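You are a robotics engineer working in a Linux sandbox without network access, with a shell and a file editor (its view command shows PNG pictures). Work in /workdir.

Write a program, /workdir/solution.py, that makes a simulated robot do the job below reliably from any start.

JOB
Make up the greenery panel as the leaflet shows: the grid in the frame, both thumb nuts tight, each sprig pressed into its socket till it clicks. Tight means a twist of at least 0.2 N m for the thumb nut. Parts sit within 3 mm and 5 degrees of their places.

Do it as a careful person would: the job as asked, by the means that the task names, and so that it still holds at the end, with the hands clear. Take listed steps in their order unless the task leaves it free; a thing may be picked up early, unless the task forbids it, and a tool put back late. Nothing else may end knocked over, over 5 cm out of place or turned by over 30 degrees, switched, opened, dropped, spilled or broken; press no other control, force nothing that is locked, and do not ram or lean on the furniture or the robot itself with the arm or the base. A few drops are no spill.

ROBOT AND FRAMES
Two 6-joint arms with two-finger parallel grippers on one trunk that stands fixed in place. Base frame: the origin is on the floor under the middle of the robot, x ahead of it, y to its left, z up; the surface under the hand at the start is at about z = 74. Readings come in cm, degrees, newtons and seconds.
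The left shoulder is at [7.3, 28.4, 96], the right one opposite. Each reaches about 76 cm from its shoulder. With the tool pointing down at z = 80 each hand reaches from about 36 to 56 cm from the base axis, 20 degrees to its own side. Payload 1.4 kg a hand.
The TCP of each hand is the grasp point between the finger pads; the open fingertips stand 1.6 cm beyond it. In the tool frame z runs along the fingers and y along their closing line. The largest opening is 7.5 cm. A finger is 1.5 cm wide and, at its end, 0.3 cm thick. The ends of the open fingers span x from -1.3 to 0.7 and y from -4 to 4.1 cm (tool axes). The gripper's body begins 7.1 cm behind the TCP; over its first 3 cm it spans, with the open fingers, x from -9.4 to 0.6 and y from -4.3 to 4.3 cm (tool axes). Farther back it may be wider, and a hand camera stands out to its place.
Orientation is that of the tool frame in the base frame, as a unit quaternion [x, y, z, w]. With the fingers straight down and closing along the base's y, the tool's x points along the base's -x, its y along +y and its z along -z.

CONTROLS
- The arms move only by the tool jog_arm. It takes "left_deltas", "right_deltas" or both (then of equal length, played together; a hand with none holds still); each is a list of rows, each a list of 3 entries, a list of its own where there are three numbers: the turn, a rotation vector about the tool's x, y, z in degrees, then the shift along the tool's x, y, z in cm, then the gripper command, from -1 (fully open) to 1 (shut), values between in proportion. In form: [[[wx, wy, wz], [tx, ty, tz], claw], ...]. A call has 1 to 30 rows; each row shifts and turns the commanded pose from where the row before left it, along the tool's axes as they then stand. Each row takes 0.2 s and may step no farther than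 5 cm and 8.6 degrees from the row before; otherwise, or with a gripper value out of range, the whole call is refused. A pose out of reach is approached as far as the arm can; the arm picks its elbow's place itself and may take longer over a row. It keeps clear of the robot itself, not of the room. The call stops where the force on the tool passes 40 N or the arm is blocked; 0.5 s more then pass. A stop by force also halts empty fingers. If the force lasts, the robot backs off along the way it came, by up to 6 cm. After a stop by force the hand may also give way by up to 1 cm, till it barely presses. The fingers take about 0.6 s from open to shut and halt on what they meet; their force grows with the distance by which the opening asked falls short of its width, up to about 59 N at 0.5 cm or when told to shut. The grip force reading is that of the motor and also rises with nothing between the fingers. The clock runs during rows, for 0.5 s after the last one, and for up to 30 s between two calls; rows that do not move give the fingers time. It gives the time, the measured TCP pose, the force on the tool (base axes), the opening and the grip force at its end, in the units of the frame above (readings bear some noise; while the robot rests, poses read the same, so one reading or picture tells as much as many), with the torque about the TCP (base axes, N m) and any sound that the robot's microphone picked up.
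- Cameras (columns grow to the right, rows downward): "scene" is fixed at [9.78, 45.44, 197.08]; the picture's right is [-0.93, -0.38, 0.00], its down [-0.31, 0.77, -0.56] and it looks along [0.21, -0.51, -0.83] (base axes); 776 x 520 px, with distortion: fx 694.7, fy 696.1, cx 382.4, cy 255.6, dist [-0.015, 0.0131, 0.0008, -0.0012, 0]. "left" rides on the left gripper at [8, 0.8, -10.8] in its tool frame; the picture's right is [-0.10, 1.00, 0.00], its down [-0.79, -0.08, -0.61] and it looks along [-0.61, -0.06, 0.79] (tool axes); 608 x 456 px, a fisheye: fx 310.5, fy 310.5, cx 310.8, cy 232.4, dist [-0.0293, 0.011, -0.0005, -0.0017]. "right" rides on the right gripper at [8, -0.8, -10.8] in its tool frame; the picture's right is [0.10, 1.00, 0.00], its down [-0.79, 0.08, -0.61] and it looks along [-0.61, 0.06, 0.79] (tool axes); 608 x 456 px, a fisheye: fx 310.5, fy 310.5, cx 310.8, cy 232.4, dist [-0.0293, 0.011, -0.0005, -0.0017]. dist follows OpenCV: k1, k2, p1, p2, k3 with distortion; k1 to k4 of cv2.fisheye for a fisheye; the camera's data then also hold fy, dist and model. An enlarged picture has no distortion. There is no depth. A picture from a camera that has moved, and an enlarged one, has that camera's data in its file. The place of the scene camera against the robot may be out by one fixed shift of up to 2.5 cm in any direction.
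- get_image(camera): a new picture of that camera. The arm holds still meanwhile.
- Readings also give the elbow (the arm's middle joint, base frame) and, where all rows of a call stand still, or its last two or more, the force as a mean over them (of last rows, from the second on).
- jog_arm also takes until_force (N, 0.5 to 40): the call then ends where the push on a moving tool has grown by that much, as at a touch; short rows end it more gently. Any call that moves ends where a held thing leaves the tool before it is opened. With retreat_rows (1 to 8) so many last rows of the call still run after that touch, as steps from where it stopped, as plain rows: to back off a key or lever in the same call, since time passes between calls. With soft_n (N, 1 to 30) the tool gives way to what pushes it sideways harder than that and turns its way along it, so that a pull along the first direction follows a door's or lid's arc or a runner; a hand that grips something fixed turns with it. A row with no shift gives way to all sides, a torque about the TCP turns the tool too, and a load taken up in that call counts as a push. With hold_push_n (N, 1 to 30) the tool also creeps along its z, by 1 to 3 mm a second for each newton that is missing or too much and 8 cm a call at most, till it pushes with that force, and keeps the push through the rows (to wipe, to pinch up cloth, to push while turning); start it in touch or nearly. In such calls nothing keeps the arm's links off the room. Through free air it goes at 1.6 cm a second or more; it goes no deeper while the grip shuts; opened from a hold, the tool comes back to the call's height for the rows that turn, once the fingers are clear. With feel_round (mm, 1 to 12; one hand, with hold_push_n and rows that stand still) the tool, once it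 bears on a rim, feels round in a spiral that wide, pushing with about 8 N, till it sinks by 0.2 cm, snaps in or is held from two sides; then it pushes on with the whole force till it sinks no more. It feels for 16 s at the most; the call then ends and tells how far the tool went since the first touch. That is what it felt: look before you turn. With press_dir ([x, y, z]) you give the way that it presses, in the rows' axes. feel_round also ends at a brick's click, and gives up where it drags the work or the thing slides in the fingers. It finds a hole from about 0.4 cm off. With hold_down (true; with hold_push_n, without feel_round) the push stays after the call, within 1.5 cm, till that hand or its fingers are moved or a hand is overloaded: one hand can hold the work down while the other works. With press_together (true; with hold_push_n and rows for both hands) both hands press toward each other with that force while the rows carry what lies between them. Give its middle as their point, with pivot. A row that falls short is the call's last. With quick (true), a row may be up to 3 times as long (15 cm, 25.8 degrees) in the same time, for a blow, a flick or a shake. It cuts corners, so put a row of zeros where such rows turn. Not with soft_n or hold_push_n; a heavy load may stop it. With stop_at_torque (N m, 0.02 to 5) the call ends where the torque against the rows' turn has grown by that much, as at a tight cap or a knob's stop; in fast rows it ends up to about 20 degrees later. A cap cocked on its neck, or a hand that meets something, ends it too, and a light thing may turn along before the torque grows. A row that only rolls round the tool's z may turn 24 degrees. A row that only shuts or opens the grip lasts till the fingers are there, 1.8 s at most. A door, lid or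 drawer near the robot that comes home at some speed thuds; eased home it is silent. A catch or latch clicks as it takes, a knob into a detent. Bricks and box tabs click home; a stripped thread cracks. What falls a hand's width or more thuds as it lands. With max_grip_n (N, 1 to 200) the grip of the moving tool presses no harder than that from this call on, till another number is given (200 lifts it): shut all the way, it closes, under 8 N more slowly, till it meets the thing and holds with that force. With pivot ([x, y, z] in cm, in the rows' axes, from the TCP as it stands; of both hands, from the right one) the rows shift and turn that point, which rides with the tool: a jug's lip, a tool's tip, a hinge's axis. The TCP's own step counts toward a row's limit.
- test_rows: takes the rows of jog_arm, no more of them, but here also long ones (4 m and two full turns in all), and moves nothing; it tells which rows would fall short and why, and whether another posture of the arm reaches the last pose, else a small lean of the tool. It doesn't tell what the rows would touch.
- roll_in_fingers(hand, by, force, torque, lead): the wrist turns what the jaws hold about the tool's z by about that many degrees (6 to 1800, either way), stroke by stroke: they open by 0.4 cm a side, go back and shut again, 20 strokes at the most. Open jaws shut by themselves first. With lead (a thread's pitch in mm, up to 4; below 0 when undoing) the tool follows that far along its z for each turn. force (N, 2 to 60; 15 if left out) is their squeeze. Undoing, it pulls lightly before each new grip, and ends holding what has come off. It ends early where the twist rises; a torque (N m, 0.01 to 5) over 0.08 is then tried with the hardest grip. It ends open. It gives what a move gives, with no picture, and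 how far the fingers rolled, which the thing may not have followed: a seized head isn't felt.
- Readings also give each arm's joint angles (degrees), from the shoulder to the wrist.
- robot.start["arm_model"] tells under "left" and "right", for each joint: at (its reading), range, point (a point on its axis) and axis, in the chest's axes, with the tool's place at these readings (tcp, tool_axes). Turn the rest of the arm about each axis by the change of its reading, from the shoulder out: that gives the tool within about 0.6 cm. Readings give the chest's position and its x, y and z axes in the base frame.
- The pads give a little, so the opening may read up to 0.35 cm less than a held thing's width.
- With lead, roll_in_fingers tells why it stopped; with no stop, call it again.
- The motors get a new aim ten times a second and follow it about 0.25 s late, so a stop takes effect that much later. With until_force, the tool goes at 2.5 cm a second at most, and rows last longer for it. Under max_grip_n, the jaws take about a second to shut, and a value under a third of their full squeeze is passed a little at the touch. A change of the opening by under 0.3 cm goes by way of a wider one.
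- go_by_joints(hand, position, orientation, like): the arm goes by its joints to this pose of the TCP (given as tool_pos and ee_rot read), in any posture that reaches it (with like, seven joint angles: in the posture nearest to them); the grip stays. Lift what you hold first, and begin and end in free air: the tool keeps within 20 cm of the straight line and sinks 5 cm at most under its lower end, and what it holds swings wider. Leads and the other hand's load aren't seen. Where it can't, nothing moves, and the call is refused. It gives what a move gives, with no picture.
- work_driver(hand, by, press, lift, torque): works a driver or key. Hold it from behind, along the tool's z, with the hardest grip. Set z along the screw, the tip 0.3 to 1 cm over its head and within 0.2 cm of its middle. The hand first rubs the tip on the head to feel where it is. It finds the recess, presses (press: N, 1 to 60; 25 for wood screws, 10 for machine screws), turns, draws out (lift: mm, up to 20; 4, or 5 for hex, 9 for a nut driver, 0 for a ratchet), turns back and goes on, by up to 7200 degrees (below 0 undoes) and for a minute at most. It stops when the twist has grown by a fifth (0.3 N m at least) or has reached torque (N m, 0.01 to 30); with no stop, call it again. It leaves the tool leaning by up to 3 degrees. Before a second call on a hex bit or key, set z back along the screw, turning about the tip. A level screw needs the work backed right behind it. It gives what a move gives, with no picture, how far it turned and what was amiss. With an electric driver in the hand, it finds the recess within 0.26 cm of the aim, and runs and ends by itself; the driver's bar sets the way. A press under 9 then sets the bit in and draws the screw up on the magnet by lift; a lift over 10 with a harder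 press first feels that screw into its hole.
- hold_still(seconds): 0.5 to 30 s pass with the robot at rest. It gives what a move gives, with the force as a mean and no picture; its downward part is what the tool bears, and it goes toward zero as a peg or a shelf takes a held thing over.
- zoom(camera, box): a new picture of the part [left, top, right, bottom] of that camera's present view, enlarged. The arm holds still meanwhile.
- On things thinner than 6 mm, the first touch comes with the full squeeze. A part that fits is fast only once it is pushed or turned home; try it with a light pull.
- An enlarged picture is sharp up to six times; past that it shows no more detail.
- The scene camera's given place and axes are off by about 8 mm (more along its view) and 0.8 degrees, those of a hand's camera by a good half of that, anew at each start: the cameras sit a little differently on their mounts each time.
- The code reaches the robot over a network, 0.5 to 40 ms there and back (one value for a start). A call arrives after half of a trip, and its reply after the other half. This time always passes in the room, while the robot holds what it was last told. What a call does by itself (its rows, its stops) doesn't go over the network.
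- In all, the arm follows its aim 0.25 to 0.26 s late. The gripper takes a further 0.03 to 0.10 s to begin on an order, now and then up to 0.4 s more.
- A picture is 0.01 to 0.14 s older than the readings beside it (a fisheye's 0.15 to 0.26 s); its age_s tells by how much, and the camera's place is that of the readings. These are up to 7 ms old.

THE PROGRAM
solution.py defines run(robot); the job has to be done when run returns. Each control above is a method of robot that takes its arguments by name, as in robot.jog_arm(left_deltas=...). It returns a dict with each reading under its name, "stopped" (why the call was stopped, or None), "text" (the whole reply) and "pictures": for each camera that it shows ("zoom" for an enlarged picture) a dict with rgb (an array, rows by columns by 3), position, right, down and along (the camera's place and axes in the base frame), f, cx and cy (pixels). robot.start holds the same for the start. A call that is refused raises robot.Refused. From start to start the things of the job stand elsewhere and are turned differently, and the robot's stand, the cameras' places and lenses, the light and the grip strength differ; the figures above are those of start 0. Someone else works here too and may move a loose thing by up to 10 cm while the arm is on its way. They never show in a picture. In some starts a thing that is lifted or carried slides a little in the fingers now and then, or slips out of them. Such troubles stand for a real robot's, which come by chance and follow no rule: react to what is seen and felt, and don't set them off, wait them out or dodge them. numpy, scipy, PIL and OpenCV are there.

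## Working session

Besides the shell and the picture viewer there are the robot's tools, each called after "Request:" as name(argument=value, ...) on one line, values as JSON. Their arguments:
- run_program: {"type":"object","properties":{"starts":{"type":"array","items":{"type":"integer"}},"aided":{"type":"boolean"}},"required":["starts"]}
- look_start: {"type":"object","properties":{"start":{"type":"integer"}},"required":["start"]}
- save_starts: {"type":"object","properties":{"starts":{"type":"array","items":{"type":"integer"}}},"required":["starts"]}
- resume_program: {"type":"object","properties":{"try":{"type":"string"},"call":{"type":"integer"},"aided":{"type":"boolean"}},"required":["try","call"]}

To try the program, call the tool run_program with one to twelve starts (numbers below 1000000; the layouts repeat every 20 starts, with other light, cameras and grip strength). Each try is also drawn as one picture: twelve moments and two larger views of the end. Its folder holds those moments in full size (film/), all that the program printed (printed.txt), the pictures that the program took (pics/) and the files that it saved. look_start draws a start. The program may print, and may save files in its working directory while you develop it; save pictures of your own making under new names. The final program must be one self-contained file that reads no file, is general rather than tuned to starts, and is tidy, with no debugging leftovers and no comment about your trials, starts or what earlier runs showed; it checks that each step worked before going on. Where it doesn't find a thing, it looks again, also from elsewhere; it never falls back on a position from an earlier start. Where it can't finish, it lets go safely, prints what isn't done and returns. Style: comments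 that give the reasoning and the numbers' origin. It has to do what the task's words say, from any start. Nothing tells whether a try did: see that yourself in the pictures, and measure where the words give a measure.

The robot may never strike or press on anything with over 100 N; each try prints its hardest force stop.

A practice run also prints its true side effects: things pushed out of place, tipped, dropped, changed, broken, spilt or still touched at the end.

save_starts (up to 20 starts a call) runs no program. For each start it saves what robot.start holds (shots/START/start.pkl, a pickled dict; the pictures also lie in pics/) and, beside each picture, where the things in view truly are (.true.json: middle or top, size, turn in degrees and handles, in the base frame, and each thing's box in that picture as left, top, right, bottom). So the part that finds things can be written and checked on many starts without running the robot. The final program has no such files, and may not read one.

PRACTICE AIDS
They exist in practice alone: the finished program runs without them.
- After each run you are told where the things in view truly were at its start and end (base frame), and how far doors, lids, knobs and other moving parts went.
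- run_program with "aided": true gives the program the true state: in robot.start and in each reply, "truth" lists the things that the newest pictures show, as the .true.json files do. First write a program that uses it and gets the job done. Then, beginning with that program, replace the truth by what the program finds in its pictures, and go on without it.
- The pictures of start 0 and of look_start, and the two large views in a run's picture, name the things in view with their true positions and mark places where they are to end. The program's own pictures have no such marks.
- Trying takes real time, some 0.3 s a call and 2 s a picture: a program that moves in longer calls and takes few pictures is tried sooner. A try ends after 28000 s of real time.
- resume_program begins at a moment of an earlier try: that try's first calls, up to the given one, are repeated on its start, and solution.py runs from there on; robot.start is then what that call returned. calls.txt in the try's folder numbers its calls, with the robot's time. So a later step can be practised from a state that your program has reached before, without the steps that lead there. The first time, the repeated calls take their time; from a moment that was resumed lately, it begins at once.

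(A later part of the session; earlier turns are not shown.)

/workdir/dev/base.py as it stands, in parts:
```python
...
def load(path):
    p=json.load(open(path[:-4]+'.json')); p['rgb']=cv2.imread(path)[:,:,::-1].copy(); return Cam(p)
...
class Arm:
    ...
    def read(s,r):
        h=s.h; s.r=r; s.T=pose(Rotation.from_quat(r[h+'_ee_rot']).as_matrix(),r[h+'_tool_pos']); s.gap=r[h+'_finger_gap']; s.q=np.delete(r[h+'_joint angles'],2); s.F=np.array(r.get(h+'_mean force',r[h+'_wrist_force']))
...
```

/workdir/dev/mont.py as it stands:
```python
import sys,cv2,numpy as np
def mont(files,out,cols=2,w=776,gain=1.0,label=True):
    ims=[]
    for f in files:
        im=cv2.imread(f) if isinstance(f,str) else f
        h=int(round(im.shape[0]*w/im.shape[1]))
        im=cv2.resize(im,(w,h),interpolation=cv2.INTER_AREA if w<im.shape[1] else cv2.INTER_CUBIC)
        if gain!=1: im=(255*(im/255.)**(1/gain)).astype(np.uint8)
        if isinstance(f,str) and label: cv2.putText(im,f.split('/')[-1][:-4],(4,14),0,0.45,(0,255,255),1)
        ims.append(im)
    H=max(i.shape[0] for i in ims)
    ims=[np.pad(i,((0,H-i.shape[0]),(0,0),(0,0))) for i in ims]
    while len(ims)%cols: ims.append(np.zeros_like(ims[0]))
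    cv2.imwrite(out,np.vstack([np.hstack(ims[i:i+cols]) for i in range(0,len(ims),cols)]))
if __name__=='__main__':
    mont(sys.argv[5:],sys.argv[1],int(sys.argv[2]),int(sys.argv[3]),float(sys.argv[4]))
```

```bash
mkdir -p /workdir/src && cd /workdir/src && cat > 10_core.py <<'E'
import itertools
from functools import cached_property

import cv2
import numpy as np
from scipy import ndimage
from scipy.optimize import least_squares
from scipy.spatial.transform import Rotation

# ---------------------------------------------------------------------------
# Geometry (cm and degrees throughout; a pose is a 4 x 4 matrix)
# ---------------------------------------------------------------------------

UP = np.array([0.0, 0.0, 1.0])


def norm(v):
    return np.linalg.norm(v, axis=-1)


def unit(v):
    v = np.asarray(v, float)
    return v / (norm(v)[..., None] + 1e-12)


def sind(angle):
    return np.sin(np.radians(angle))


def cosd(angle):
    return np.cos(np.radians(angle))


def atan2d(y, x):
    return np.degrees(np.arctan2(y, x))


def angle_between(a, b):
    return atan2d(norm(np.cross(a, b)), np.sum(a * b, -1))


def rot(vector):
    return Rotation.from_rotvec(vector, degrees=True).as_matrix()


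def rotvec(matrix):
    return Rotation.from_matrix(matrix).as_rotvec(degrees=True)


def about(axis, angle):
    """Rotation matrices about the x, y or z axis (0, 1, 2), for any array of angles."""
    i, j = (axis + 1) % 3, (axis + 2) % 3
    R = np.zeros(np.shape(angle) + (3, 3))
    R[..., axis, axis] = 1
    R[..., i, i] = R[..., j, j] = cosd(angle)
    R[..., j, i] = sind(angle)
    R[..., i, j] = -R[..., j, i]
    return R


def swing(a, b):
    """The smallest rotation that takes direction a to direction b."""
    return rot(unit(np.cross(a, b) + [1e-9, 0, 0]) * angle_between(a, b))


def pose(R, p):
    T = np.zeros(np.broadcast_shapes(np.shape(R)[:-2], np.shape(p)[:-1]) + (4, 4))
    T[..., :3, :3], T[..., :3, 3], T[..., 3, 3] = R, p, 1
    return T


def shift(p):
    return pose(np.eye(3), p)


def flat_pose(x, y, yaw, z):
    return pose(about(2, yaw), [x, y, z])


def yaw_of(T):
    return atan2d(T[..., 1, 0], T[..., 0, 0])


def inv(T):
    Rt = np.swapaxes(T[..., :3, :3], -1, -2)
    return pose(Rt, -(Rt @ T[..., :3, 3:])[..., 0])


def apply(T, points):
    """Points carried by one pose, or (n x 3) points by each of several poses."""
    if T.ndim == 2:
        return np.asarray(points, float) @ T[:3, :3].T + T[:3, 3]
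    return np.asarray(points, float) @ np.swapaxes(T[..., :3, :3], -1, -2) + T[..., None, :3, 3]


def nudge(T, x):
    """T turned by x[:3] and shifted by x[3:6] in its own axes."""
    return T @ pose(rot(x[:3]), x[3:6])


def lattice(*axes):
    """All combinations of the given values, one per row."""
    return np.stack(np.meshgrid(*axes, indexing="ij"), -1).reshape(-1, len(axes)).astype(float)


E
cat > 20_parts.py <<'E'
# ---------------------------------------------------------------------------
# The parts. Sizes were measured in enlarged pictures; each origin is the
# middle of the part's underside, with x along its long side.
# ---------------------------------------------------------------------------

TABLE = 74.0                       # height of the work surface, as the task gives it

FRAME_OUTER = (14.5, 9.8)          # half length and half width
FRAME_INNER = (12.9, 8.2)
FRAME_RIM, FRAME_FLOOR = 2.7, 1.0  # heights of the rim and of the back board

PITCH, ROW = 6.8, 5.89             # the sockets form equilateral triangles
GRID_BORDER = (12.58, 7.89)        # middle lines of the outer bars
BAR = 0.34                         # width and height of a bar
SOCKET_TOP = 1.8
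STUD_X = 10.9                      # the eyes and the studs lie on the long middle line


E
cat > 30_kin.py <<'E'
# ---------------------------------------------------------------------------
# Arm kinematics. Lengths and ranges are those of robot.start["arm_model"].
# ---------------------------------------------------------------------------

SIDE = {"left": -1, "right": 1}    # the two arms' joints 1, 5 and 6 count in opposite senses
UPPER_ARM, FOREARM, WRIST, CRANK = 26.40, 25.22, 7.40, 13.76
WRIST_TO_TCP = np.array([4.40, 0.0, 16.63])
# The elbow is straight at CRANK degrees; it is kept a little bent, away from that singularity.
JOINT_LOW = np.array([-148.0, -88.0, 20.0, -88.0, 2.0, -118.0])
JOINT_HIGH = np.array([173.0, 118.0, 175.0, 88.0, 178.0, 118.0])


def shoulder(hand):
    return np.array([6.0, -30.0 * SIDE[hand], 96.0])


def forward(hand, q):
    """TCP poses for joint angles (... x 6)."""
    q, side = np.asarray(q, float), SIDE[hand]
    links = np.cumsum(q[..., 1:4], -1) - [0, CRANK, 0]
    lengths = np.array([UPPER_ARM, FOREARM, WRIST])
    radius, heading = 2.0 + sind(links) @ lengths, side * q[..., 0]
    wrist = np.stack([radius * cosd(heading), radius * sind(heading), cosd(links) @ lengths], -1)
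    R = (about(2, heading) @ about(1, links[..., 2])
         @ about(0, side * (q[..., 4] - 90)) @ about(2, side * q[..., 5]))
    return pose(R, shoulder(hand) + wrist + R @ WRIST_TO_TCP)


def inverse(hand, T):
    """Joint angles for TCP poses; the elbow comes out straight where a pose is too far."""
    R, side = T[..., :3, :3], SIDE[hand]
    wrist = T[..., :3, 3] - R @ WRIST_TO_TCP - shoulder(hand)
    heading = atan2d(wrist[..., 1], wrist[..., 0])
    local = about(2, -heading) @ R
    pitch = atan2d(local[..., 0, 2], local[..., 2, 2]) % 360
    lean = -np.degrees(np.arcsin(np.clip(local[..., 1, 2], -1, 1)))
    roll = atan2d(local[..., 1, 0], local[..., 1, 1])
    r = norm(wrist[..., :2]) - 2.0 - WRIST * sind(pitch)
    z = wrist[..., 2] - WRIST * cosd(pitch)
    cosine = np.clip((r * r + z * z - UPPER_ARM ** 2 - FOREARM ** 2) / (2 * UPPER_ARM * FOREARM), -1, 1)
    bend = np.degrees(np.arccos(cosine))
    upper = atan2d(r, z) - atan2d(FOREARM * sind(bend), UPPER_ARM + FOREARM * cosine)
    elbow = bend + CRANK
    return np.stack([side * heading, upper, elbow, pitch - upper - elbow, 90 + side * lean, side * roll], -1)


def joint_margin(q):
    return np.minimum(q - JOINT_LOW, JOINT_HIGH - q).min(-1)


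def hand_axes(heading, lean):
    """Fingers that close along a level line and lean from straight down toward the heading.

    The camera is on the side away from the heading, so a lean brings it lower.
    """
    return about(2, heading) @ about(1, 180.0 - np.asarray(lean))


def nominal_mount(hand):
    """The hand camera's pose in the tool frame, as the task gives it."""
    side = SIDE[hand]
    along = unit([-0.609, 0.060 * side, 0.791])
    down = unit(np.cross(along, [0.0975 * side, 0.995, 0.0]))
    return pose(np.column_stack([np.cross(down, along), down, along]), [8.0, -0.8 * side, -10.8])


class ArmErrors:
    """How an arm truly stands for given motor readings.

    The 20 numbers are the joints' offsets, their sag under the arm's weight, the turn and
    shift of the arm's foot, and the turn of the camera about the fingertips. Fitted to views
    of the grid and the frame they bring the readings' error from degrees and centimetres down
    to about 0.2 degrees and 0.1 cm. SPREAD is the size to be expected of each.
    """
    SPREAD = np.array([1, 1, 1, 3, 2, 2, 0.5, 0.5, 0.6, 0.4, 0.5, 0.6, 0.3, 0.5, 0.5, 0.4, 0.1, 0.3, 0.1, 0.002])

    def __init__(self, hand):
        self.hand = hand
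        self.values = np.zeros(len(self.SPREAD))
        self.mount_at_tips = nominal_mount(hand)

    def tool(self, q, values=None):
        x = self.values if values is None else values
        links = np.cumsum(q[..., 1:4], -1) - [0, CRANK, 0]
        upper, fore, tool = np.moveaxis(sind(links), -1, 0)
        # Each joint sags with the level reach of the links beyond it.
        levers = np.stack([1.3 * upper + fore + 0.3 * tool, fore + 0.3 * tool, tool,
                           cosd(q[..., 4]) * cosd(links[..., 2])], -1)
        bent = q + x[:6]
        bent[..., 1:5] += x[6:10] * levers
        foot = shoulder(self.hand)
        T = pose(rot(x[10:13]), x[13:16]) @ shift(-foot) @ forward(self.hand, bent)
        T[..., :3, 3] = foot + T[..., :3, 3] * (1 + x[19])
        return T

    def mount(self, values=None):
        x = self.values if values is None else values
        return pose(rot(x[16:19]), [0, 0, 0]) @ self.mount_at_tips

    def reading(self, T):
        """The pose to command so that the tool truly stands at T."""
        aim = T
        for _ in range(3):
            q = inverse(self.hand, aim)
            aim = forward(self.hand, q) @ inv(self.tool(q)) @ T
        return aim


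E
cat > 40_pic.py <<'E'
# ---------------------------------------------------------------------------
# Pictures and colours
# ---------------------------------------------------------------------------

def log_colour(rgb):
    """log(R/G), log(B/G) and log brightness; shade changes only the last of them."""
    logs = np.log(rgb + 4.0)       # the 4 calms the grain of nearly black pixels
    return np.stack([logs[..., 0] - logs[..., 1], logs[..., 2] - logs[..., 1], logs[..., 1]], -1)


def table_colour(rgb):
    """The table is the bluest large thing in view; its colour takes out a camera's cast."""
    colours = log_colour(cv2.GaussianBlur(rgb.astype(np.float32), (0, 0), 1.0)).reshape(-1, 3)
    colours = colours[(colours[:, 2] > 3.6) & (np.abs(colours[:, 1]) < 0.3)]
    blueness = colours[:, 1] - colours[:, 0]
    return np.median(colours[blueness > np.percentile(blueness, 97) - 0.12], 0)


def above(value, limit, width):
    """A soft 'value > limit', from 0 to 1."""
    return np.clip(0.5 + (value - limit) / width, 0.0, 1.0)


def likeness(colours, name):
    """How much colours, taken relative to the table's, look like the named material (0 to 1).

    Typical (red, blue) values: hand and grid (0.16, -0.15), white flower and paper
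    (0.16, -0.26), wood (0.38, -0.54), yellow grass and brass (0.35, -1.3), boxwood
    (-0.25, -0.9), purple (0.45, 0.5). The limits lie halfway between neighbours.
    """
    red, blue, light = np.moveaxis(colours, -1, 0)
    if name == "table":
        return above(blue - red, -0.17, 0.1) * above(0.2, np.hypot(red, blue), 0.06)
    if name == "wood":
        return above(red, 0.26, 0.1) * above(-0.27, blue, 0.1) * above(blue, -0.85, 0.15)
    if name == "yellow":
        return above(-0.82, blue, 0.2) * above(red, 0.15, 0.1)
    if name == "boxwood":
        return above(-0.25, blue, 0.15) * above(0.03, red, 0.1)
    if name == "purple":
        return above(red + blue, 0.33, 0.2) * above(blue, -0.05, 0.1)
    if name == "white":
        return (above(0.11, np.abs(red - 0.16), 0.06) * above(0.17, np.abs(blue + 0.31), 0.06)
                * above(light, -0.55, 0.2))
    raise ValueError(name)


def sample(image, uv):
    """The image's values at pixel positions (... x 2), interpolated."""
    flat = np.clip(uv, -1e4, 1e4).reshape(-1, 2).astype(np.float32)
    count = len(flat)
    flat = np.pad(flat, ((0, 1000 - count % 1000), (0, 0))).reshape(-1, 1000, 2)
    values = cv2.remap(image, flat, None, cv2.INTER_LINEAR, borderMode=cv2.BORDER_REPLICATE)
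    return values.reshape((-1,) + image.shape[2:])[:count].reshape(uv.shape[:-1] + image.shape[2:])


def finger_corners(side, gap):
    """Corners of one finger's plate in the tool frame: straight toward the camera, slanted behind."""
    outline = [(0.7, 1.6, 0.3), (-0.7, 1.6, 0.3), (-4.7, -3.0, 1.0), (-7.0, -6.5, 1.6), (0.7, -6.5, 2.3)]
    return np.array([(x, side * (gap / 2 + y), z) for x, z, thick in outline for y in (0, thick)])


HAND_BODY = lattice([-11.5, 0.9], [-5.0, 5.0], [-6.3, -10.5])


class Picture:
    """A picture with its lens; T is the camera's pose as well as it is known."""

    def __init__(self, data, tint, arm=None):
        self.rgb, self.tint, self.arm = data["rgb"], tint, arm
        self.size = np.array(self.rgb.shape[1::-1])
        self.focal = np.array([data["f"], data.get("fy", data["f"])])
        self.centre = np.array([data["cx"], data["cy"]]) - PIXEL_ORIGIN
        self.model, self.dist = data.get("model"), data.get("dist")
        axes = np.column_stack([data["right"], data["down"], data["along"]])
        self.stand = pose(Rotation.from_matrix(axes).as_matrix(), data["position"])
        if arm:
            self.q, self.gap = arm.q, arm.gap
        self.masks = {}

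    @property
    def T(self):
        return self.arm.errors.tool(self.q) @ self.arm.errors.mount() if self.arm else self.stand

    def pixels(self, P):
        """Pixel positions of points given in the camera's axes."""
        k = self.dist
        if self.model == "fisheye":
            r = np.hypot(P[..., 0], P[..., 1]) + 1e-9
            theta = np.arctan2(r, P[..., 2])
            xy = P[..., :2] * (theta * self.fisheye_gain(theta) / r)[..., None]
        else:
            xy = P[..., :2] / np.maximum(P[..., 2:], 1e-2)
            if self.model:
                x, y = xy[..., 0], xy[..., 1]
                r2 = np.minimum(x * x + y * y, 1.0)
                gain = 1 + r2 * (k[0] + r2 * (k[1] + r2 * k[4]))
                xy = np.stack([x * gain + 2 * k[2] * x * y + k[3] * (r2 + 2 * x * x),
                               y * gain + k[2] * (r2 + 2 * y * y) + 2 * k[3] * x * y], -1)
        return xy * self.focal + self.centre

    def fisheye_gain(self, theta):
        k, t2 = self.dist, np.minimum(theta, 1.4) ** 2
        return 1 + t2 * (k[0] + t2 * (k[1] + t2 * (k[2] + t2 * k[3])))

    def rays(self, uv):
        """Unit lines of sight, in the camera's axes, through pixel positions."""
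        xy = (np.asarray(uv, float) - self.centre) / self.focal
        if self.model == "fisheye":
            r = theta = norm(xy)[..., None] + 1e-9
            for _ in range(5):
                theta = r / self.fisheye_gain(theta)
            return np.concatenate([xy / r * np.sin(theta), np.cos(theta)], -1)
        ray = np.concatenate([xy, np.ones_like(xy[..., :1])], -1)
        for _ in range(3 if self.model else 0):
            ray[..., :2] += xy - (self.pixels(ray) - self.centre) / self.focal
        return unit(ray)

    def project(self, points):
        return self.pixels(apply(inv(self.T), points))

    def on_plane(self, uv, z):
        T = self.T
        ray = self.rays(uv) @ T[:3, :3].T
        return T[:3, 3] + ray * ((z - T[2, 3]) / ray[..., 2:])

    @cached_property
    def smooth(self):
        return cv2.GaussianBlur(self.rgb.astype(np.float32), (0, 0), 0.8 if self.model else 1.3)

    @cached_property
    def colours(self):
        return (log_colour(self.smooth) - self.tint).astype(np.float32)

    def mask(self, name):
        if name not in self.masks:
            self.masks[name] = likeness(self.colours, name).astype(np.float32)
        return self.masks[name]

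    @cached_property
    def clear(self):
        """1 where the picture shows the room, 0 at its border and on the camera's own hand."""
        clear = np.zeros(self.size[::-1], np.uint8)
        clear[2:-2, 2:-2] = 1
        if self.model == "fisheye":      # its corners are black
            clear &= cv2.circle(np.zeros_like(clear), tuple(self.centre.astype(int).tolist()), 318, 1, -1)
        if self.arm:
            to_camera = inv(self.arm.errors.mount())
            for corners in (finger_corners(1, self.gap), finger_corners(-1, self.gap), HAND_BODY):
                for triangle in itertools.combinations(apply(to_camera, corners), 3):
                    rim = np.linspace(triangle, np.roll(triangle, -1, 0), 4, False, axis=1).reshape(-1, 3)
                    cv2.fillPoly(clear, [np.clip(self.pixels(rim), -3e4, 3e4).astype(np.int32)], 0)
        return clear.astype(np.float32)

    def sees(self, uv):
        return sample(self.clear, uv) > 0.99


PIXEL_ORIGIN = 0.0

E
cat > /workdir/dev/build.sh <<'E'
#!/bin/bash
cd /workdir; cat src/*.py > dev/sol.py
E
chmod +x /workdir/dev/build.sh; /workdir/dev/build.sh; cd /workdir/dev; cat > util.py <<'E'
import json,pickle,glob,sys,time
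from sol import *
import sol
from mont import mont
np.set_printoptions(precision=2,suppress=True,linewidth=190)
class FakeArm:
    def __init__(s,hand,q=None,gap=7.5): s.hand=hand; s.q=q; s.gap=gap; s.errors=ArmErrors(hand)
def rawpic(path):
    p=json.load(open(path[:-4]+'.json')); p['rgb']=cv2.imread(path)[:,:,::-1].copy(); return p
def loadpic(path,hand=None,gap=7.5,tint=None,arm=None):
    p=rawpic(path); name=path[:-4].split('_')[-1]
    if arm: hand=arm.hand
    hand=hand or (name if name in SIDE else None)
    if tint is None: tint=table_colour(rawpic(path.rsplit('/',1)[0]+f'/000_{hand or "scene"}.png')['rgb'])
    if hand:
        arm=arm or FakeArm(hand); arm.gap=gap; arm.q=inverse(hand,Picture(p,tint).stand@inv(nominal_mount(hand)))
    return Picture(p,tint,arm)
def truth(s):
    th={}
    for c in ['scene','left','right']:
        for t in json.load(open(f'/workdir/shots/{s%20}/pics/000_{c}.true.json'))['things']: th[(t['name'],tuple(t.get('centre',[])))]=t
    return list(th.values())
def show(pic,g=0.7): return (255*(pic.rgb[:,:,::-1]/255.)**g).astype(np.uint8).copy()
def dots(im,uv,col=(0,0,255),r=1,k=1):
    for p in np.reshape(uv,(-1,2)):
        if np.all(np.abs(p)<5000): cv2.circle(im,tuple(np.round(((p+.5)*k-.5)*8).astype(int).tolist()),int(r*8),col,-1,cv2.LINE_AA,3)
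    return im
def tri(pics,uvs):
    A=np.zeros((3,3));b=np.zeros(3)
    for p,uv in zip(pics,uvs):
        d=p.T[:3,:3]@p.rays(uv); M=np.eye(3)-np.outer(d,d); A+=M; b+=M@p.T[:3,3]
    return np.linalg.solve(A,b)
E
cat > t1.py <<'E'
from util import *
S=lambda *a:[loadpic(f'../shots/{s}/pics/000_scene.png') for s in a]
print('front right',tri(S(1,2,3,0,7,12),[(340,349),(322,341),(327,330),(527,222),(605,197),(243,356)]))
print('back right',tri(S(1,2,3,0,7,12),[(238,402),(213,361),(230,388),(650,263),(729,244),(66,457)]))
for h in ('left','right'):
    print(np.array([table_colour(rawpic(f)['rgb']) for f in sorted(glob.glob(f'../runs/004_start12/pics/*{h}.png'))[::3]]).T)
print([table_colour(rawpic('../runs/003_start32/pics/'+f+'.png')['rgb']) for f in ('000_right','077_right','079_zoom','080_zoom')])
a=loadpic('../runs/003_start32/pics/077_right.png'); ims=[]
for f in ('078','080'):
    z=loadpic(f'../runs/003_start32/pics/{f}_zoom.png','right')
    uv=lattice(np.arange(608),np.arange(608)).reshape(608,608,2).transpose(1,0,2)
    w=sample(a.smooth,a.pixels(z.rays(uv))).mean(2); zz=cv2.GaussianBlur(z.smooth.mean(2),(0,0),2.5)
    _,W=cv2.findTransformECC(zz,w,np.eye(2,3,dtype=np.float32),cv2.MOTION_AFFINE); print(W[:,:2]*1000-np.eye(2)*1000,W@[304,304,1]-304,z.focal[0]/310.5,zz.mean()/w.mean())
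for p in (a,loadpic('../runs/004_start12/pics/006_left.png')):
    im=show(p); im[p.clear<.5,2]=160; ims.append(im)
mont(ims,'../view/a.png',2,608)
E
python3 t1.py
```

```text
front right [ 15.74 -44.31  83.63]
back right [ -8.26 -43.67  85.11]
[[-0.07 -0.07 -0.07 -0.07 -0.07 -0.07 -0.07 -0.07 -0.07 -0.07 -0.07]
 [-0.04 -0.04 -0.04 -0.04 -0.04 -0.04 -0.04 -0.04 -0.04 -0.04 -0.04]
 [ 4.54  4.48  4.41  4.32  4.39  4.43  4.51  4.39  4.44  4.43  4.35]]
[[-0.05 -0.05 -0.05 -0.05 -0.05 -0.04 -0.05 -0.05 -0.05 -0.05 -0.05]
 [-0.07 -0.07 -0.06 -0.07 -0.07 -0.07 -0.06 -0.06 -0.07 -0.07 -0.07]
 [ 4.59  4.38  4.68  4.55  4.38  4.41  4.57  4.51  4.57  4.36  4.66]]
[array([-0.09, -0.04,  4.64], dtype=float32), array([-0.08, -0.04,  4.62], dtype=float32), array([-0.09, -0.04,  4.81], dtype=float32), array([-0.08, -0.04,  4.62], dtype=float32)]
[[ 0.53  0.23]
 [ 1.46 -2.07]] [-1.52 -1.26] 2.8421900161030598 1.4744729
[[-0.38 -0.1 ]
 [ 0.41 -0.13]] [-1.15 -0.96] 2.1346215780998388 0.9845094
```

View /workdir/view/a.png

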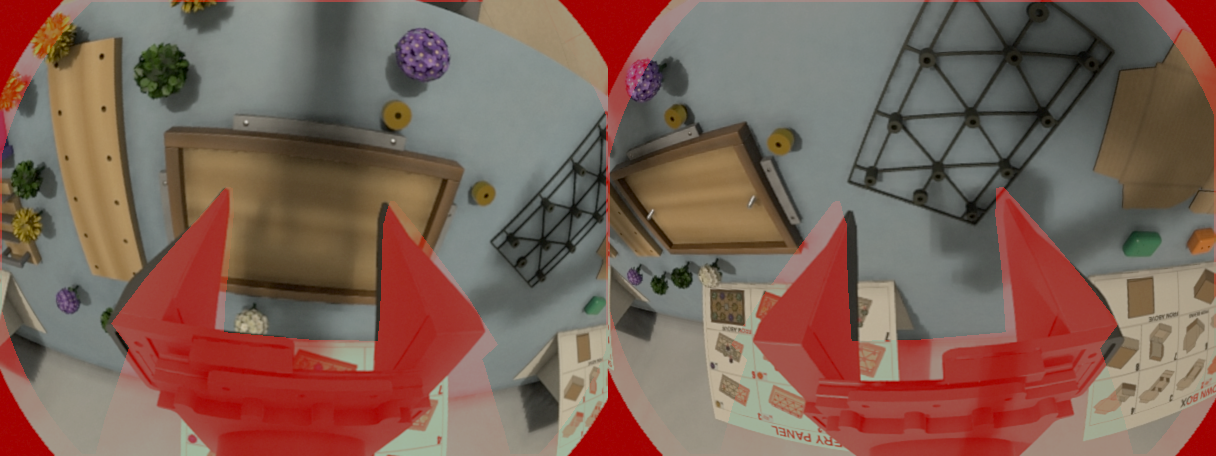

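```bash
cd /workdir/src && python3 - <<'E'
s=open('40_pic.py').read()
s=s.replace("- PIXEL_ORIGIN","- 0.5    # given from the pixels' corners").replace("PIXEL_ORIGIN = 0.0\n\n","").replace("318, 1, -1","332, 1, -1")
open('40_pic.py','w').write(s)
E
cat > 50_fit.py <<'E'
# ---------------------------------------------------------------------------
# Fitting the parts' outlines to pictures
# ---------------------------------------------------------------------------
# A shape has outline(eye): points on its visible edges as seen from eye, with the direction
# of the edge and the outward side at each; and contrast(inner, outer): how much the colours
# on the two sides of an edge look like one of its own.

def straight(a, b, outward, spacing, trim=0.0):
    """Outline rows (point, direction, outward) along the line from a to b."""
    a, b = np.asarray(a, float), np.asarray(b, float)
    length, along = norm(b - a), unit(b - a)
    steps = np.linspace(trim, length - trim, max(2, round((length - 2 * trim) / spacing)))
    return np.array([(a + t * along, along, outward) for t in steps])


def find_edges(pic, shape, T, reach):
    """Search across a shape's outline (at pose T in the camera's axes) for its true edges.

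    Returns the outline points that were found, for each the normal of the plane through the
    camera and the edge, and the number of points that were in view.
    """
    rows = shape.outline(inv(T)[:3, 3])
    points = apply(T, rows[:, 0])
    across = unit(np.cross(points, rows[:, 1] @ T[:3, :3].T))
    across *= np.sign(np.sum(across * (rows[:, 2] @ T[:3, :3].T), 1))[:, None]
    # Samples lie half a blur width apart; the two sides' colours are read four samples off.
    step = np.median(norm(points)) / pic.focal[0] * (0.5 if pic.model else 1.2)
    half = int(max(reach / step, 3)) + 4
    offsets = np.arange(-half, half + 1) * step
    uv = pic.pixels(points[:, None] + across[:, None] * offsets[:, None])
    rgb = sample(pic.smooth, uv)
    colours = log_colour(rgb) - pic.tint
    slope = norm(rgb[:, 5:-3] - rgb[:, 3:-5])
    in_view = pic.sees(uv) | shape.is_hand
    fitting = shape.contrast(colours[:, :-8], colours[:, 8:]) * in_view[:, :-8] * in_view[:, 8:]
    peak = (slope[:, 1:-1] >= slope[:, :-2]) & (slope[:, 1:-1] > slope[:, 2:])
    merit = peak * (fitting * slope)[:, 1:-1] * (1 - 0.5 * (offsets[5:-5] / offsets[-5]) ** 2)
    n, best = np.arange(len(rows)), merit.argmax(1) + 1
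    found = (merit.max(1) > 0) & (fitting[n, best] > 0.5)
    before, at, after = slope[n, best - 1], slope[n, best], slope[n, best + 1]
    offset = offsets[best + 4] + 0.5 * step * (before - after) / np.minimum(before - 2 * at + after, -1e-6)
    sight = unit(points + across * offset[:, None])
    normals = unit(across - sight * np.sum(across * sight, 1)[:, None])
    return rows[found, 0], normals[found], int(np.sum(in_view[:, half - 4] & in_view[:, half + 4]))


class Fit:
    """The pose place(x) that lays a shape's outline on its edges in the pictures.

    x is held near 0 within spread. reaches are the search widths, round by round. The pose is
    in the frame in which the cameras are given (the room if they are left out). support is
    the share of the visible outline that lies on edges, count the number of such points.
    """

    def __init__(self, pics, shape, place, spread, reaches, cameras=None):
        views = [inv(T) for T in cameras or [pic.T for pic in pics]]
        spread = np.asarray(spread, float)
        x = np.zeros(len(spread))
        for reach in reaches:
            found = [find_edges(pic, shape, view @ place(x * spread), reach) for pic, view in zip(pics, views)]
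            distance = np.mean([norm((view @ place(x * spread))[:3, 3]) for view in views])
            scale = reach / 5 / distance

            def misses(y):
                T = place(y * spread)
                return np.concatenate([np.sum(unit(apply(view @ T, points)) * normals, 1)
                                       for view, (points, normals, _) in zip(views, found)]) / scale

            for _ in range(4):     # Gauss-Newton steps in which stray edges count for little
                miss = misses(x)
                slopes = np.column_stack([(misses(x + d) - miss) / 1e-4 for d in np.eye(len(x)) * 1e-4])
                weighted = slopes.T / (1 + miss ** 2)
                x = x - np.linalg.solve(weighted @ slopes + np.eye(len(x)), weighted @ miss + x)
        self.x, self.T = x * spread, place(x * spread)
        self.count = int(np.sum(np.abs(misses(x)) < 2))
        self.support = self.count / max(1, sum(seen for _, _, seen in found))


class Fingers:
    """The open fingers' last centimetres, in the tool frame."""
    is_hand = True
    TIP = np.array([0.7, 0.0, 1.6])     # midway between the corners nearest the camera

    def __init__(self, gap):
        rows = []
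        for side in (1, -1):
            tip, tip_out, heel, _, slant, _, _, _, _, root_out = finger_corners(side, gap)
            rows += [straight(tip_out, (tip_out + root_out) / 2, [0, side, 0], 0.2, 0.2),
                     straight(tip, heel, [0, -side, 0], 0.15, 0.1),
                     straight(heel, (heel + slant) / 2, [0, -side, 0], 0.2, 0.2),
                     straight(tip, tip_out, [1, 0, 1], 0.03, 0.1)]
        self.rows = np.concatenate(rows)

    def outline(self, eye):
        return self.rows

    @staticmethod
    def contrast(inner, outer):
        grey = above(0.2, norm(inner[..., :2] - [0.16, -0.15]), 0.1)
        return grey * above(norm(outer - inner), 0.18, 0.1) * above(outer[..., 2], inner[..., 2], 0.2)


class Frame:
    """The wooden frame: its outline against the table, and the back board's against the rim."""
    is_hand = False
    cue_height = 1.5

    @staticmethod
    def outline(eye):
        rows = []
        for axis, sign in itertools.product((0, 1), (1, -1)):
            out, along = np.eye(3)[axis] * sign, np.eye(3)[1 - axis]
            # A wall that faces the eye is seen down to its foot; otherwise its top edge shows.
            for half, z in ((FRAME_OUTER, 0.0 if eye @ out > FRAME_OUTER[axis] else FRAME_RIM),
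                            (FRAME_INNER, FRAME_RIM if eye @ out > FRAME_INNER[axis] else FRAME_FLOOR)):
                middle, end = out * half[axis] + UP * z, along * half[1 - axis]
                edge = straight(middle - end, middle + end, out, 0.5, 0.6)
                if z == 0.0:       # a grey stop on the table hides the middle of each side's foot
                    edge = edge[np.abs(edge[:, 0] @ along) > 0.68 * half[1 - axis]]
                rows.append(edge)
        return np.concatenate(rows)

    @staticmethod
    def contrast(inner, outer):
        darker = above(inner[..., 2] - outer[..., 2], 0.12, 0.1) * likeness(outer, "wood")
        return likeness(inner, "wood") * np.maximum(likeness(outer, "table"), darker)

    @staticmethod
    def cue(pic, uv):
        return sample(pic.mask("wood") - pic.mask("table"), uv)

    @staticmethod
    def pattern(xy):
        beyond = (np.abs(xy) - FRAME_OUTER).max(-1)
        return (beyond < 0) * np.where(beyond > -3, 1.0, 0.3) - (beyond > 0) * (beyond < 3)


def grid_bars():
    """The grid's long bars as outline rows on their middle lines, clear of the sockets."""
    (x, y), z, rows = GRID_BORDER, BAR / 2, []
    for side in (1, -1):
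        inner = [((0, 0), (side * PITCH, 0)), ((side * PITCH, 0), (side * STUD_X, 0))]
        for k in (-PITCH, 0, PITCH):
            corners = [(k, 0), (k - PITCH / 2, side * ROW), (k + PITCH / 2, side * ROW)]
            inner += itertools.combinations(corners, 2)
        border = [((-x, side * y), (x, side * y)), ((side * x, -y), (side * x, y))]
        for bars, trim in ((inner, 1.3), (border, 0.6)):
            rows += [straight((*a, z), (*b, z), unit([a[1] - b[1], b[0] - a[0], 0]), 0.7, trim) for a, b in bars]
    return np.concatenate(rows)


class Grid:
    """The lattice grid: both edges of its dark bars."""
    is_hand = False
    cue_height = BAR / 2
    BARS = grid_bars()

    @classmethod
    def outline(cls, eye):
        middle, along, side = cls.BARS.transpose(1, 0, 2)
        facing = np.sign(np.sum((eye - middle) * side, 1))[:, None]
        corner = (side - facing * UP) * BAR / 2
        return np.concatenate([np.stack([middle + s * corner, along, s * side], 1) for s in (1, -1)])

    @staticmethod
    def contrast(inner, outer):
        return above(outer[..., 2] - inner[..., 2], 0.25, 0.2)

    @staticmethod
    def cue(pic, uv):
        light = sample(pic.colours, uv)[..., 2]
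        return np.minimum(cv2.morphologyEx(light, cv2.MORPH_BLACKHAT, np.ones((7, 7))), 0.6)

    @classmethod
    def pattern(cls, xy):
        distance = norm(xy[..., None, :] - cls.BARS[:, 0, :2]).min(-1)
        ridge, near = np.exp(-(distance / 0.7) ** 2), distance < 2.5
        return (ridge - ridge[near].mean()) * near


def match_from_above(pic, shape, z, near=None, within=6.0):
    """Rough pose of the frame or grid: its pattern is tried on the picture laid flat."""
    cell, half = 0.5, 42           # 21 cm from the middle holds either pattern at any turn
    if near is None:               # everything that the arms can reach
        low, high, yaws = np.array([10.0, -70.0]), np.array([75.0, 70.0]), np.arange(0, 180, 4)
    else:
        low, high, yaws = near[:2, 3] - within, near[:2, 3] + within, yaw_of(near) + np.arange(-9, 10, 3)
    xs, ys = (np.arange(a - half * cell, b + half * cell, cell / 2) - cell / 4 for a, b in zip(low, high))
    xs, ys = xs[:len(xs) // 2 * 2], ys[:len(ys) // 2 * 2]
    uv = pic.project(lattice(xs, ys, [z + shape.cue_height])).reshape(len(xs), len(ys), 2)
    cue = cv2.resize(shape.cue(pic, uv) * pic.sees(uv), None, fx=0.5, fy=0.5, interpolation=cv2.INTER_AREA)
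    span = np.arange(-half, half + 1)
    cells = lattice(span, span).reshape(len(span), len(span), 2)
    pattern = shape.pattern(cells * cell).astype(np.float32)
    best = (-np.inf, None)
    for yaw in yaws:
        turned = sample(pattern, (cells @ about(2, yaw)[:2, :2])[..., ::-1] + half)
        scores = cv2.matchTemplate(cue, turned, cv2.TM_CCORR)
        if scores.max() > best[0]:
            place = low + np.array(np.unravel_index(scores.argmax(), scores.shape)) * cell
            best = (scores.max(), flat_pose(*place, yaw, z))
    return best[1]


def fit_panel(pic, shape, guess, reaches=(1.5, 1.0, 0.6, 0.35, 0.2)):
    """The frame's or grid's pose in one picture, or None if too little of it is made out."""
    fit = Fit([pic], shape, lambda x: nudge(guess, x), [3, 3, 3, 2, 2, 2], reaches)
    return fit if fit.count > 120 and fit.support > 0.55 else None


E
/workdir/dev/build.sh; cd ../dev; cat > t1.py <<'E'
from util import *
ims=[];X=[]
for s in range(20):
    for h in ('left','right'):
        p=loadpic(f'../shots/{s}/pics/000_{h}.png'); F=Fingers(7.5); M=nominal_mount(h)
        D=lattice(*[np.arange(-1.2,1.21,0.15)]*3); rows=F.rows
        ci=sample(p.colours,p.pixels(apply(inv(M),D[:,None]+rows[:,0]-0.12*rows[:,2]))); co=sample(p.colours,p.pixels(apply(inv(M),D[:,None]+rows[:,0]+0.12*rows[:,2])))
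        sc=(F.contrast(ci,co)*np.minimum(norm(ci-co),0.5)).mean(1); d=D[sc.argmax()]
        f=Fit([p],F,lambda x:shift(d+F.TIP)@nudge(np.eye(4),x)@shift(-F.TIP),[.05,.05,.3,.5,.5,.5],(0.4,0.25,0.12),[M])
        X.append([*(d+f.x[3:]),*f.x[:3],f.support])
        if s<4:
            im=cv2.resize(show(p),None,fx=3,fy=3); dots(im,p.pixels(apply(inv(M)@f.T,rows[:,0])),k=3); ims.append(im[480:840,540:1350])
X=np.array(X); print(X.T); print(X.mean(0),X.std(0))
mont(ims,'../view/a.png',2,700)
E
python3 t1.py
```

```text
[[-0.   -0.51 -0.81  0.42 -0.47 -0.49 -0.02  0.52 -0.3  -0.03 -0.89  0.51 -0.41 -0.41 -0.86 -1.11  0.19  0.53 -0.36  0.76  0.07 -0.32 -0.8   0.22 -0.8  -0.58 -0.34 -0.48  0.03 -0.12 -0.17
  -0.3   0.06  0.58 -0.41 -1.01 -0.23 -0.36 -0.26 -0.34]
 [-0.31  0.01 -0.73  0.69 -0.12 -0.18 -0.16  0.3  -0.35 -0.36  0.2  -0.45  0.04 -0.16 -0.24 -0.19 -0.12 -0.32  0.16  0.1  -0.16  0.   -0.1  -0.63  0.48 -0.14 -0.38  0.33 -0.05  0.06  0.13
  -0.1  -0.18 -0.08 -0.39 -0.07  0.23 -0.05 -0.44  0.05]
 [-1.06 -0.23 -0.16 -1.02  0.14 -0.17 -0.64 -0.26  0.3  -0.22  0.32 -0.93 -0.35  0.38  0.19 -0.11 -0.83 -1.43 -0.45 -0.98 -0.65 -0.38  0.27 -0.64  0.16 -0.64  0.01  0.26 -0.02 -0.5  -0.64
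   0.12 -0.66 -0.45 -0.02  0.26  0.79  0.59 -0.48 -0.08]
 [ 0.    0.   -0.    0.    0.01 -0.    0.   -0.   -0.   -0.01  0.01  0.   -0.   -0.   -0.    0.   -0.01  0.01  0.    0.   -0.01 -0.01  0.   -0.   -0.   -0.01  0.   -0.    0.    0.    0.02
   0.   -0.02 -0.01  0.01  0.01  0.    0.01 -0.01  0.  ]
 [-0.    0.    0.   -0.   -0.01 -0.   -0.   -0.   -0.   -0.   -0.   -0.   -0.    0.   -0.   -0.    0.   -0.   -0.   -0.    0.   -0.   -0.    0.    0.   -0.    0.   -0.   -0.   -0.01  0.
   0.   -0.    0.   -0.   -0.   -0.   -0.01  0.   -0.  ]
 [-0.25  0.2   0.09  0.21 -0.4   0.03  0.05  0.18 -0.2   0.24 -0.56 -0.12  0.14 -0.35  0.29 -0.19  0.14  0.03 -0.18  0.2   0.2   0.1  -0.17  0.04 -0.1   0.45 -0.18  0.17 -0.1   0.18 -0.51
   0.35  0.42  0.36 -0.44 -0.07  0.05 -0.25  0.22 -0.07]
 [ 0.6   0.53  0.33  0.48  0.63  0.58  0.55  0.33  0.59  0.5   0.48  0.45  0.63  0.31  0.49  0.55  0.51  0.27  0.55  0.67  0.38  0.38  0.62  0.51  0.53  0.42  0.48  0.43  0.55  0.45  0.49
   0.5   0.52  0.36  0.65  0.36  0.57  0.24  0.56  0.62]]
[-0.23 -0.09 -0.26  0.   -0.    0.01  0.49] [0.46 0.28 0.49 0.01 0.   0.25 0.11]
```

View /workdir/view/a.png

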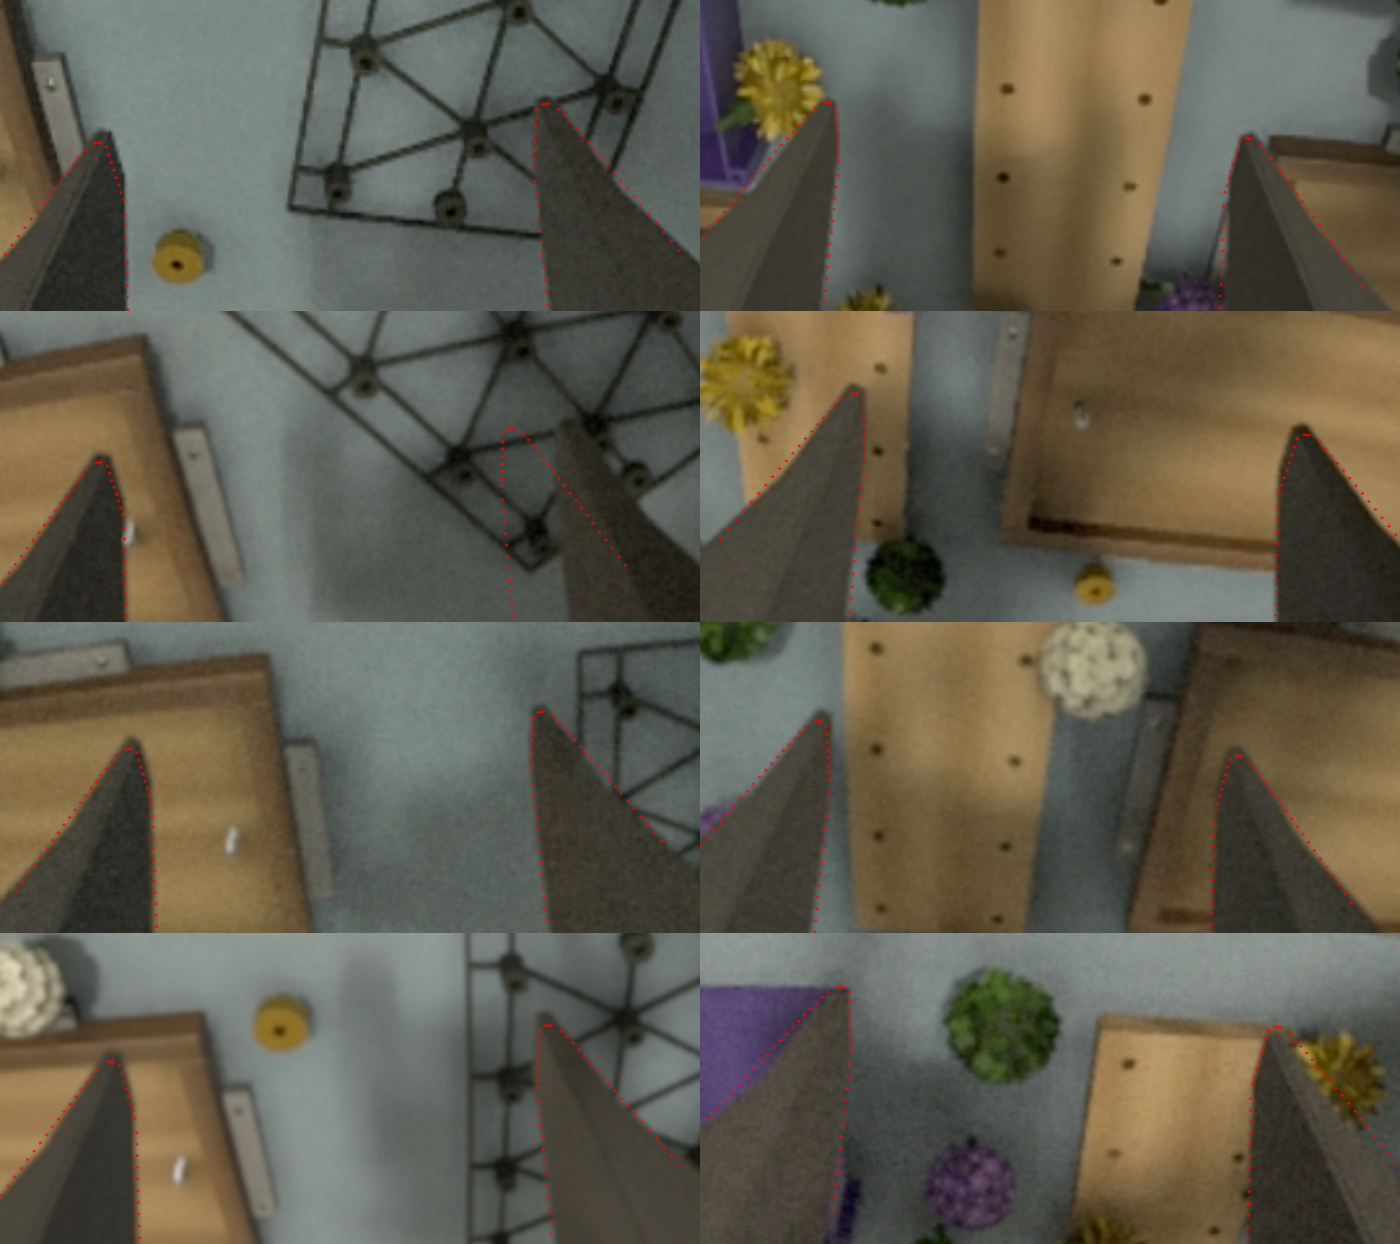

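```bash
cd /workdir/dev; cat > t1.py <<'E'
from util import *
z=loadpic('../runs/003_start32/pics/078_zoom.png','right'); M=nominal_mount('right')
C=np.array([[0.7,-3.75,1.6],[0.7,3.75,1.6]]); uv=np.array([[99.2,201.2],[547.5,240.8]])
pl=lambda x: inv(M)@shift(x[:3]+Fingers.TIP)@pose(rot([0,0,x[3]]),[0,0,0])@shift(-Fingers.TIP)
r=least_squares(lambda x:(z.pixels(apply(pl(x),C))-uv).ravel(),np.zeros(4)); print(r.x); Tc=inv(pl(r.x))
m=(z.colours[...,0]<0.28).astype(np.uint8); m[:150]=0
cs=cv2.findContours(m,cv2.RETR_EXTERNAL,cv2.CHAIN_APPROX_NONE)[0]; P=np.concatenate(cs)[:,0].astype(float)
for k,s in enumerate((-1,1)):
    Q=P[(abs(P[:,0]-uv[k,0])<110)&(P[:,1]<450)&(P[:,0]>2)&(P[:,0]<605)]; Q=Q[np.argsort(Q[:,1])]
    d=z.rays(Q)@Tc[:3,:3].T; o=Tc[:3,3]
    A=o+d*((0.7-o[0])/d[:,:1]); B=o+d*((s*3.75-o[1])/d[:,1:2]); out=s*A[:,1]>3.76
    a=A[out]; a[:,1]=s*a[:,1]-3.75
    print('outer',a[:24:2,1:].T); print(a[24::14,1:].T); print('inner',B[~out][::10,::2].T)
E
python3 t1.py
```

```text
[-0.29 -0.25  0.3   0.24]
outer [[0.23 0.2  0.16 0.25 0.28 0.14 0.08 0.1  0.04 0.3  0.02 0.33]
 [1.66 1.67 1.64 1.63 1.59 1.62 1.59 1.59 1.57 1.49 1.51 1.39]]
[[ 0.33  0.42  0.5   0.57  0.63  0.71]
 [ 1.32  0.87  0.44  0.04 -0.35 -0.72]]
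inner [[ 0.68  0.52  0.32  0.16 -0.05 -0.26 -0.39 -0.47 -0.59 -0.72 -0.8  -0.97 -1.04 -1.17 -1.29 -1.41 -1.54 -1.61 -1.73 -1.8  -1.87 -1.94 -2.06 -2.13 -2.19]
 [ 1.5   1.46  1.47  1.42  1.44  1.46  1.34  1.16  1.05  0.93  0.75  0.7   0.53  0.41  0.3   0.19  0.07 -0.09 -0.21 -0.37 -0.54 -0.7  -0.81 -0.97 -1.13]]
outer [[0.24 0.2  0.13 0.17 0.09 0.25 0.28 0.01 0.27 0.3  0.3  0.32]
 [1.63 1.63 1.62 1.62 1.58 1.6  1.58 1.53 1.54 1.48 1.42 1.36]]
[[0.33 0.41 0.47 0.53]
 [1.3  0.9  0.5  0.13]]
inner [[ 0.68  0.48  0.3   0.09 -0.12 -0.3  -0.45 -0.56 -0.67 -0.81 -0.92 -1.03 -1.17 -1.28 -1.38 -1.53 -1.63 -1.73 -1.79 -1.89 -2.  ]
 [ 1.53  1.53  1.49  1.49  1.5   1.45  1.35  1.2   1.06  0.96  0.82  0.67  0.58  0.43  0.29  0.19  0.05 -0.09 -0.27 -0.41 -0.54]]
```

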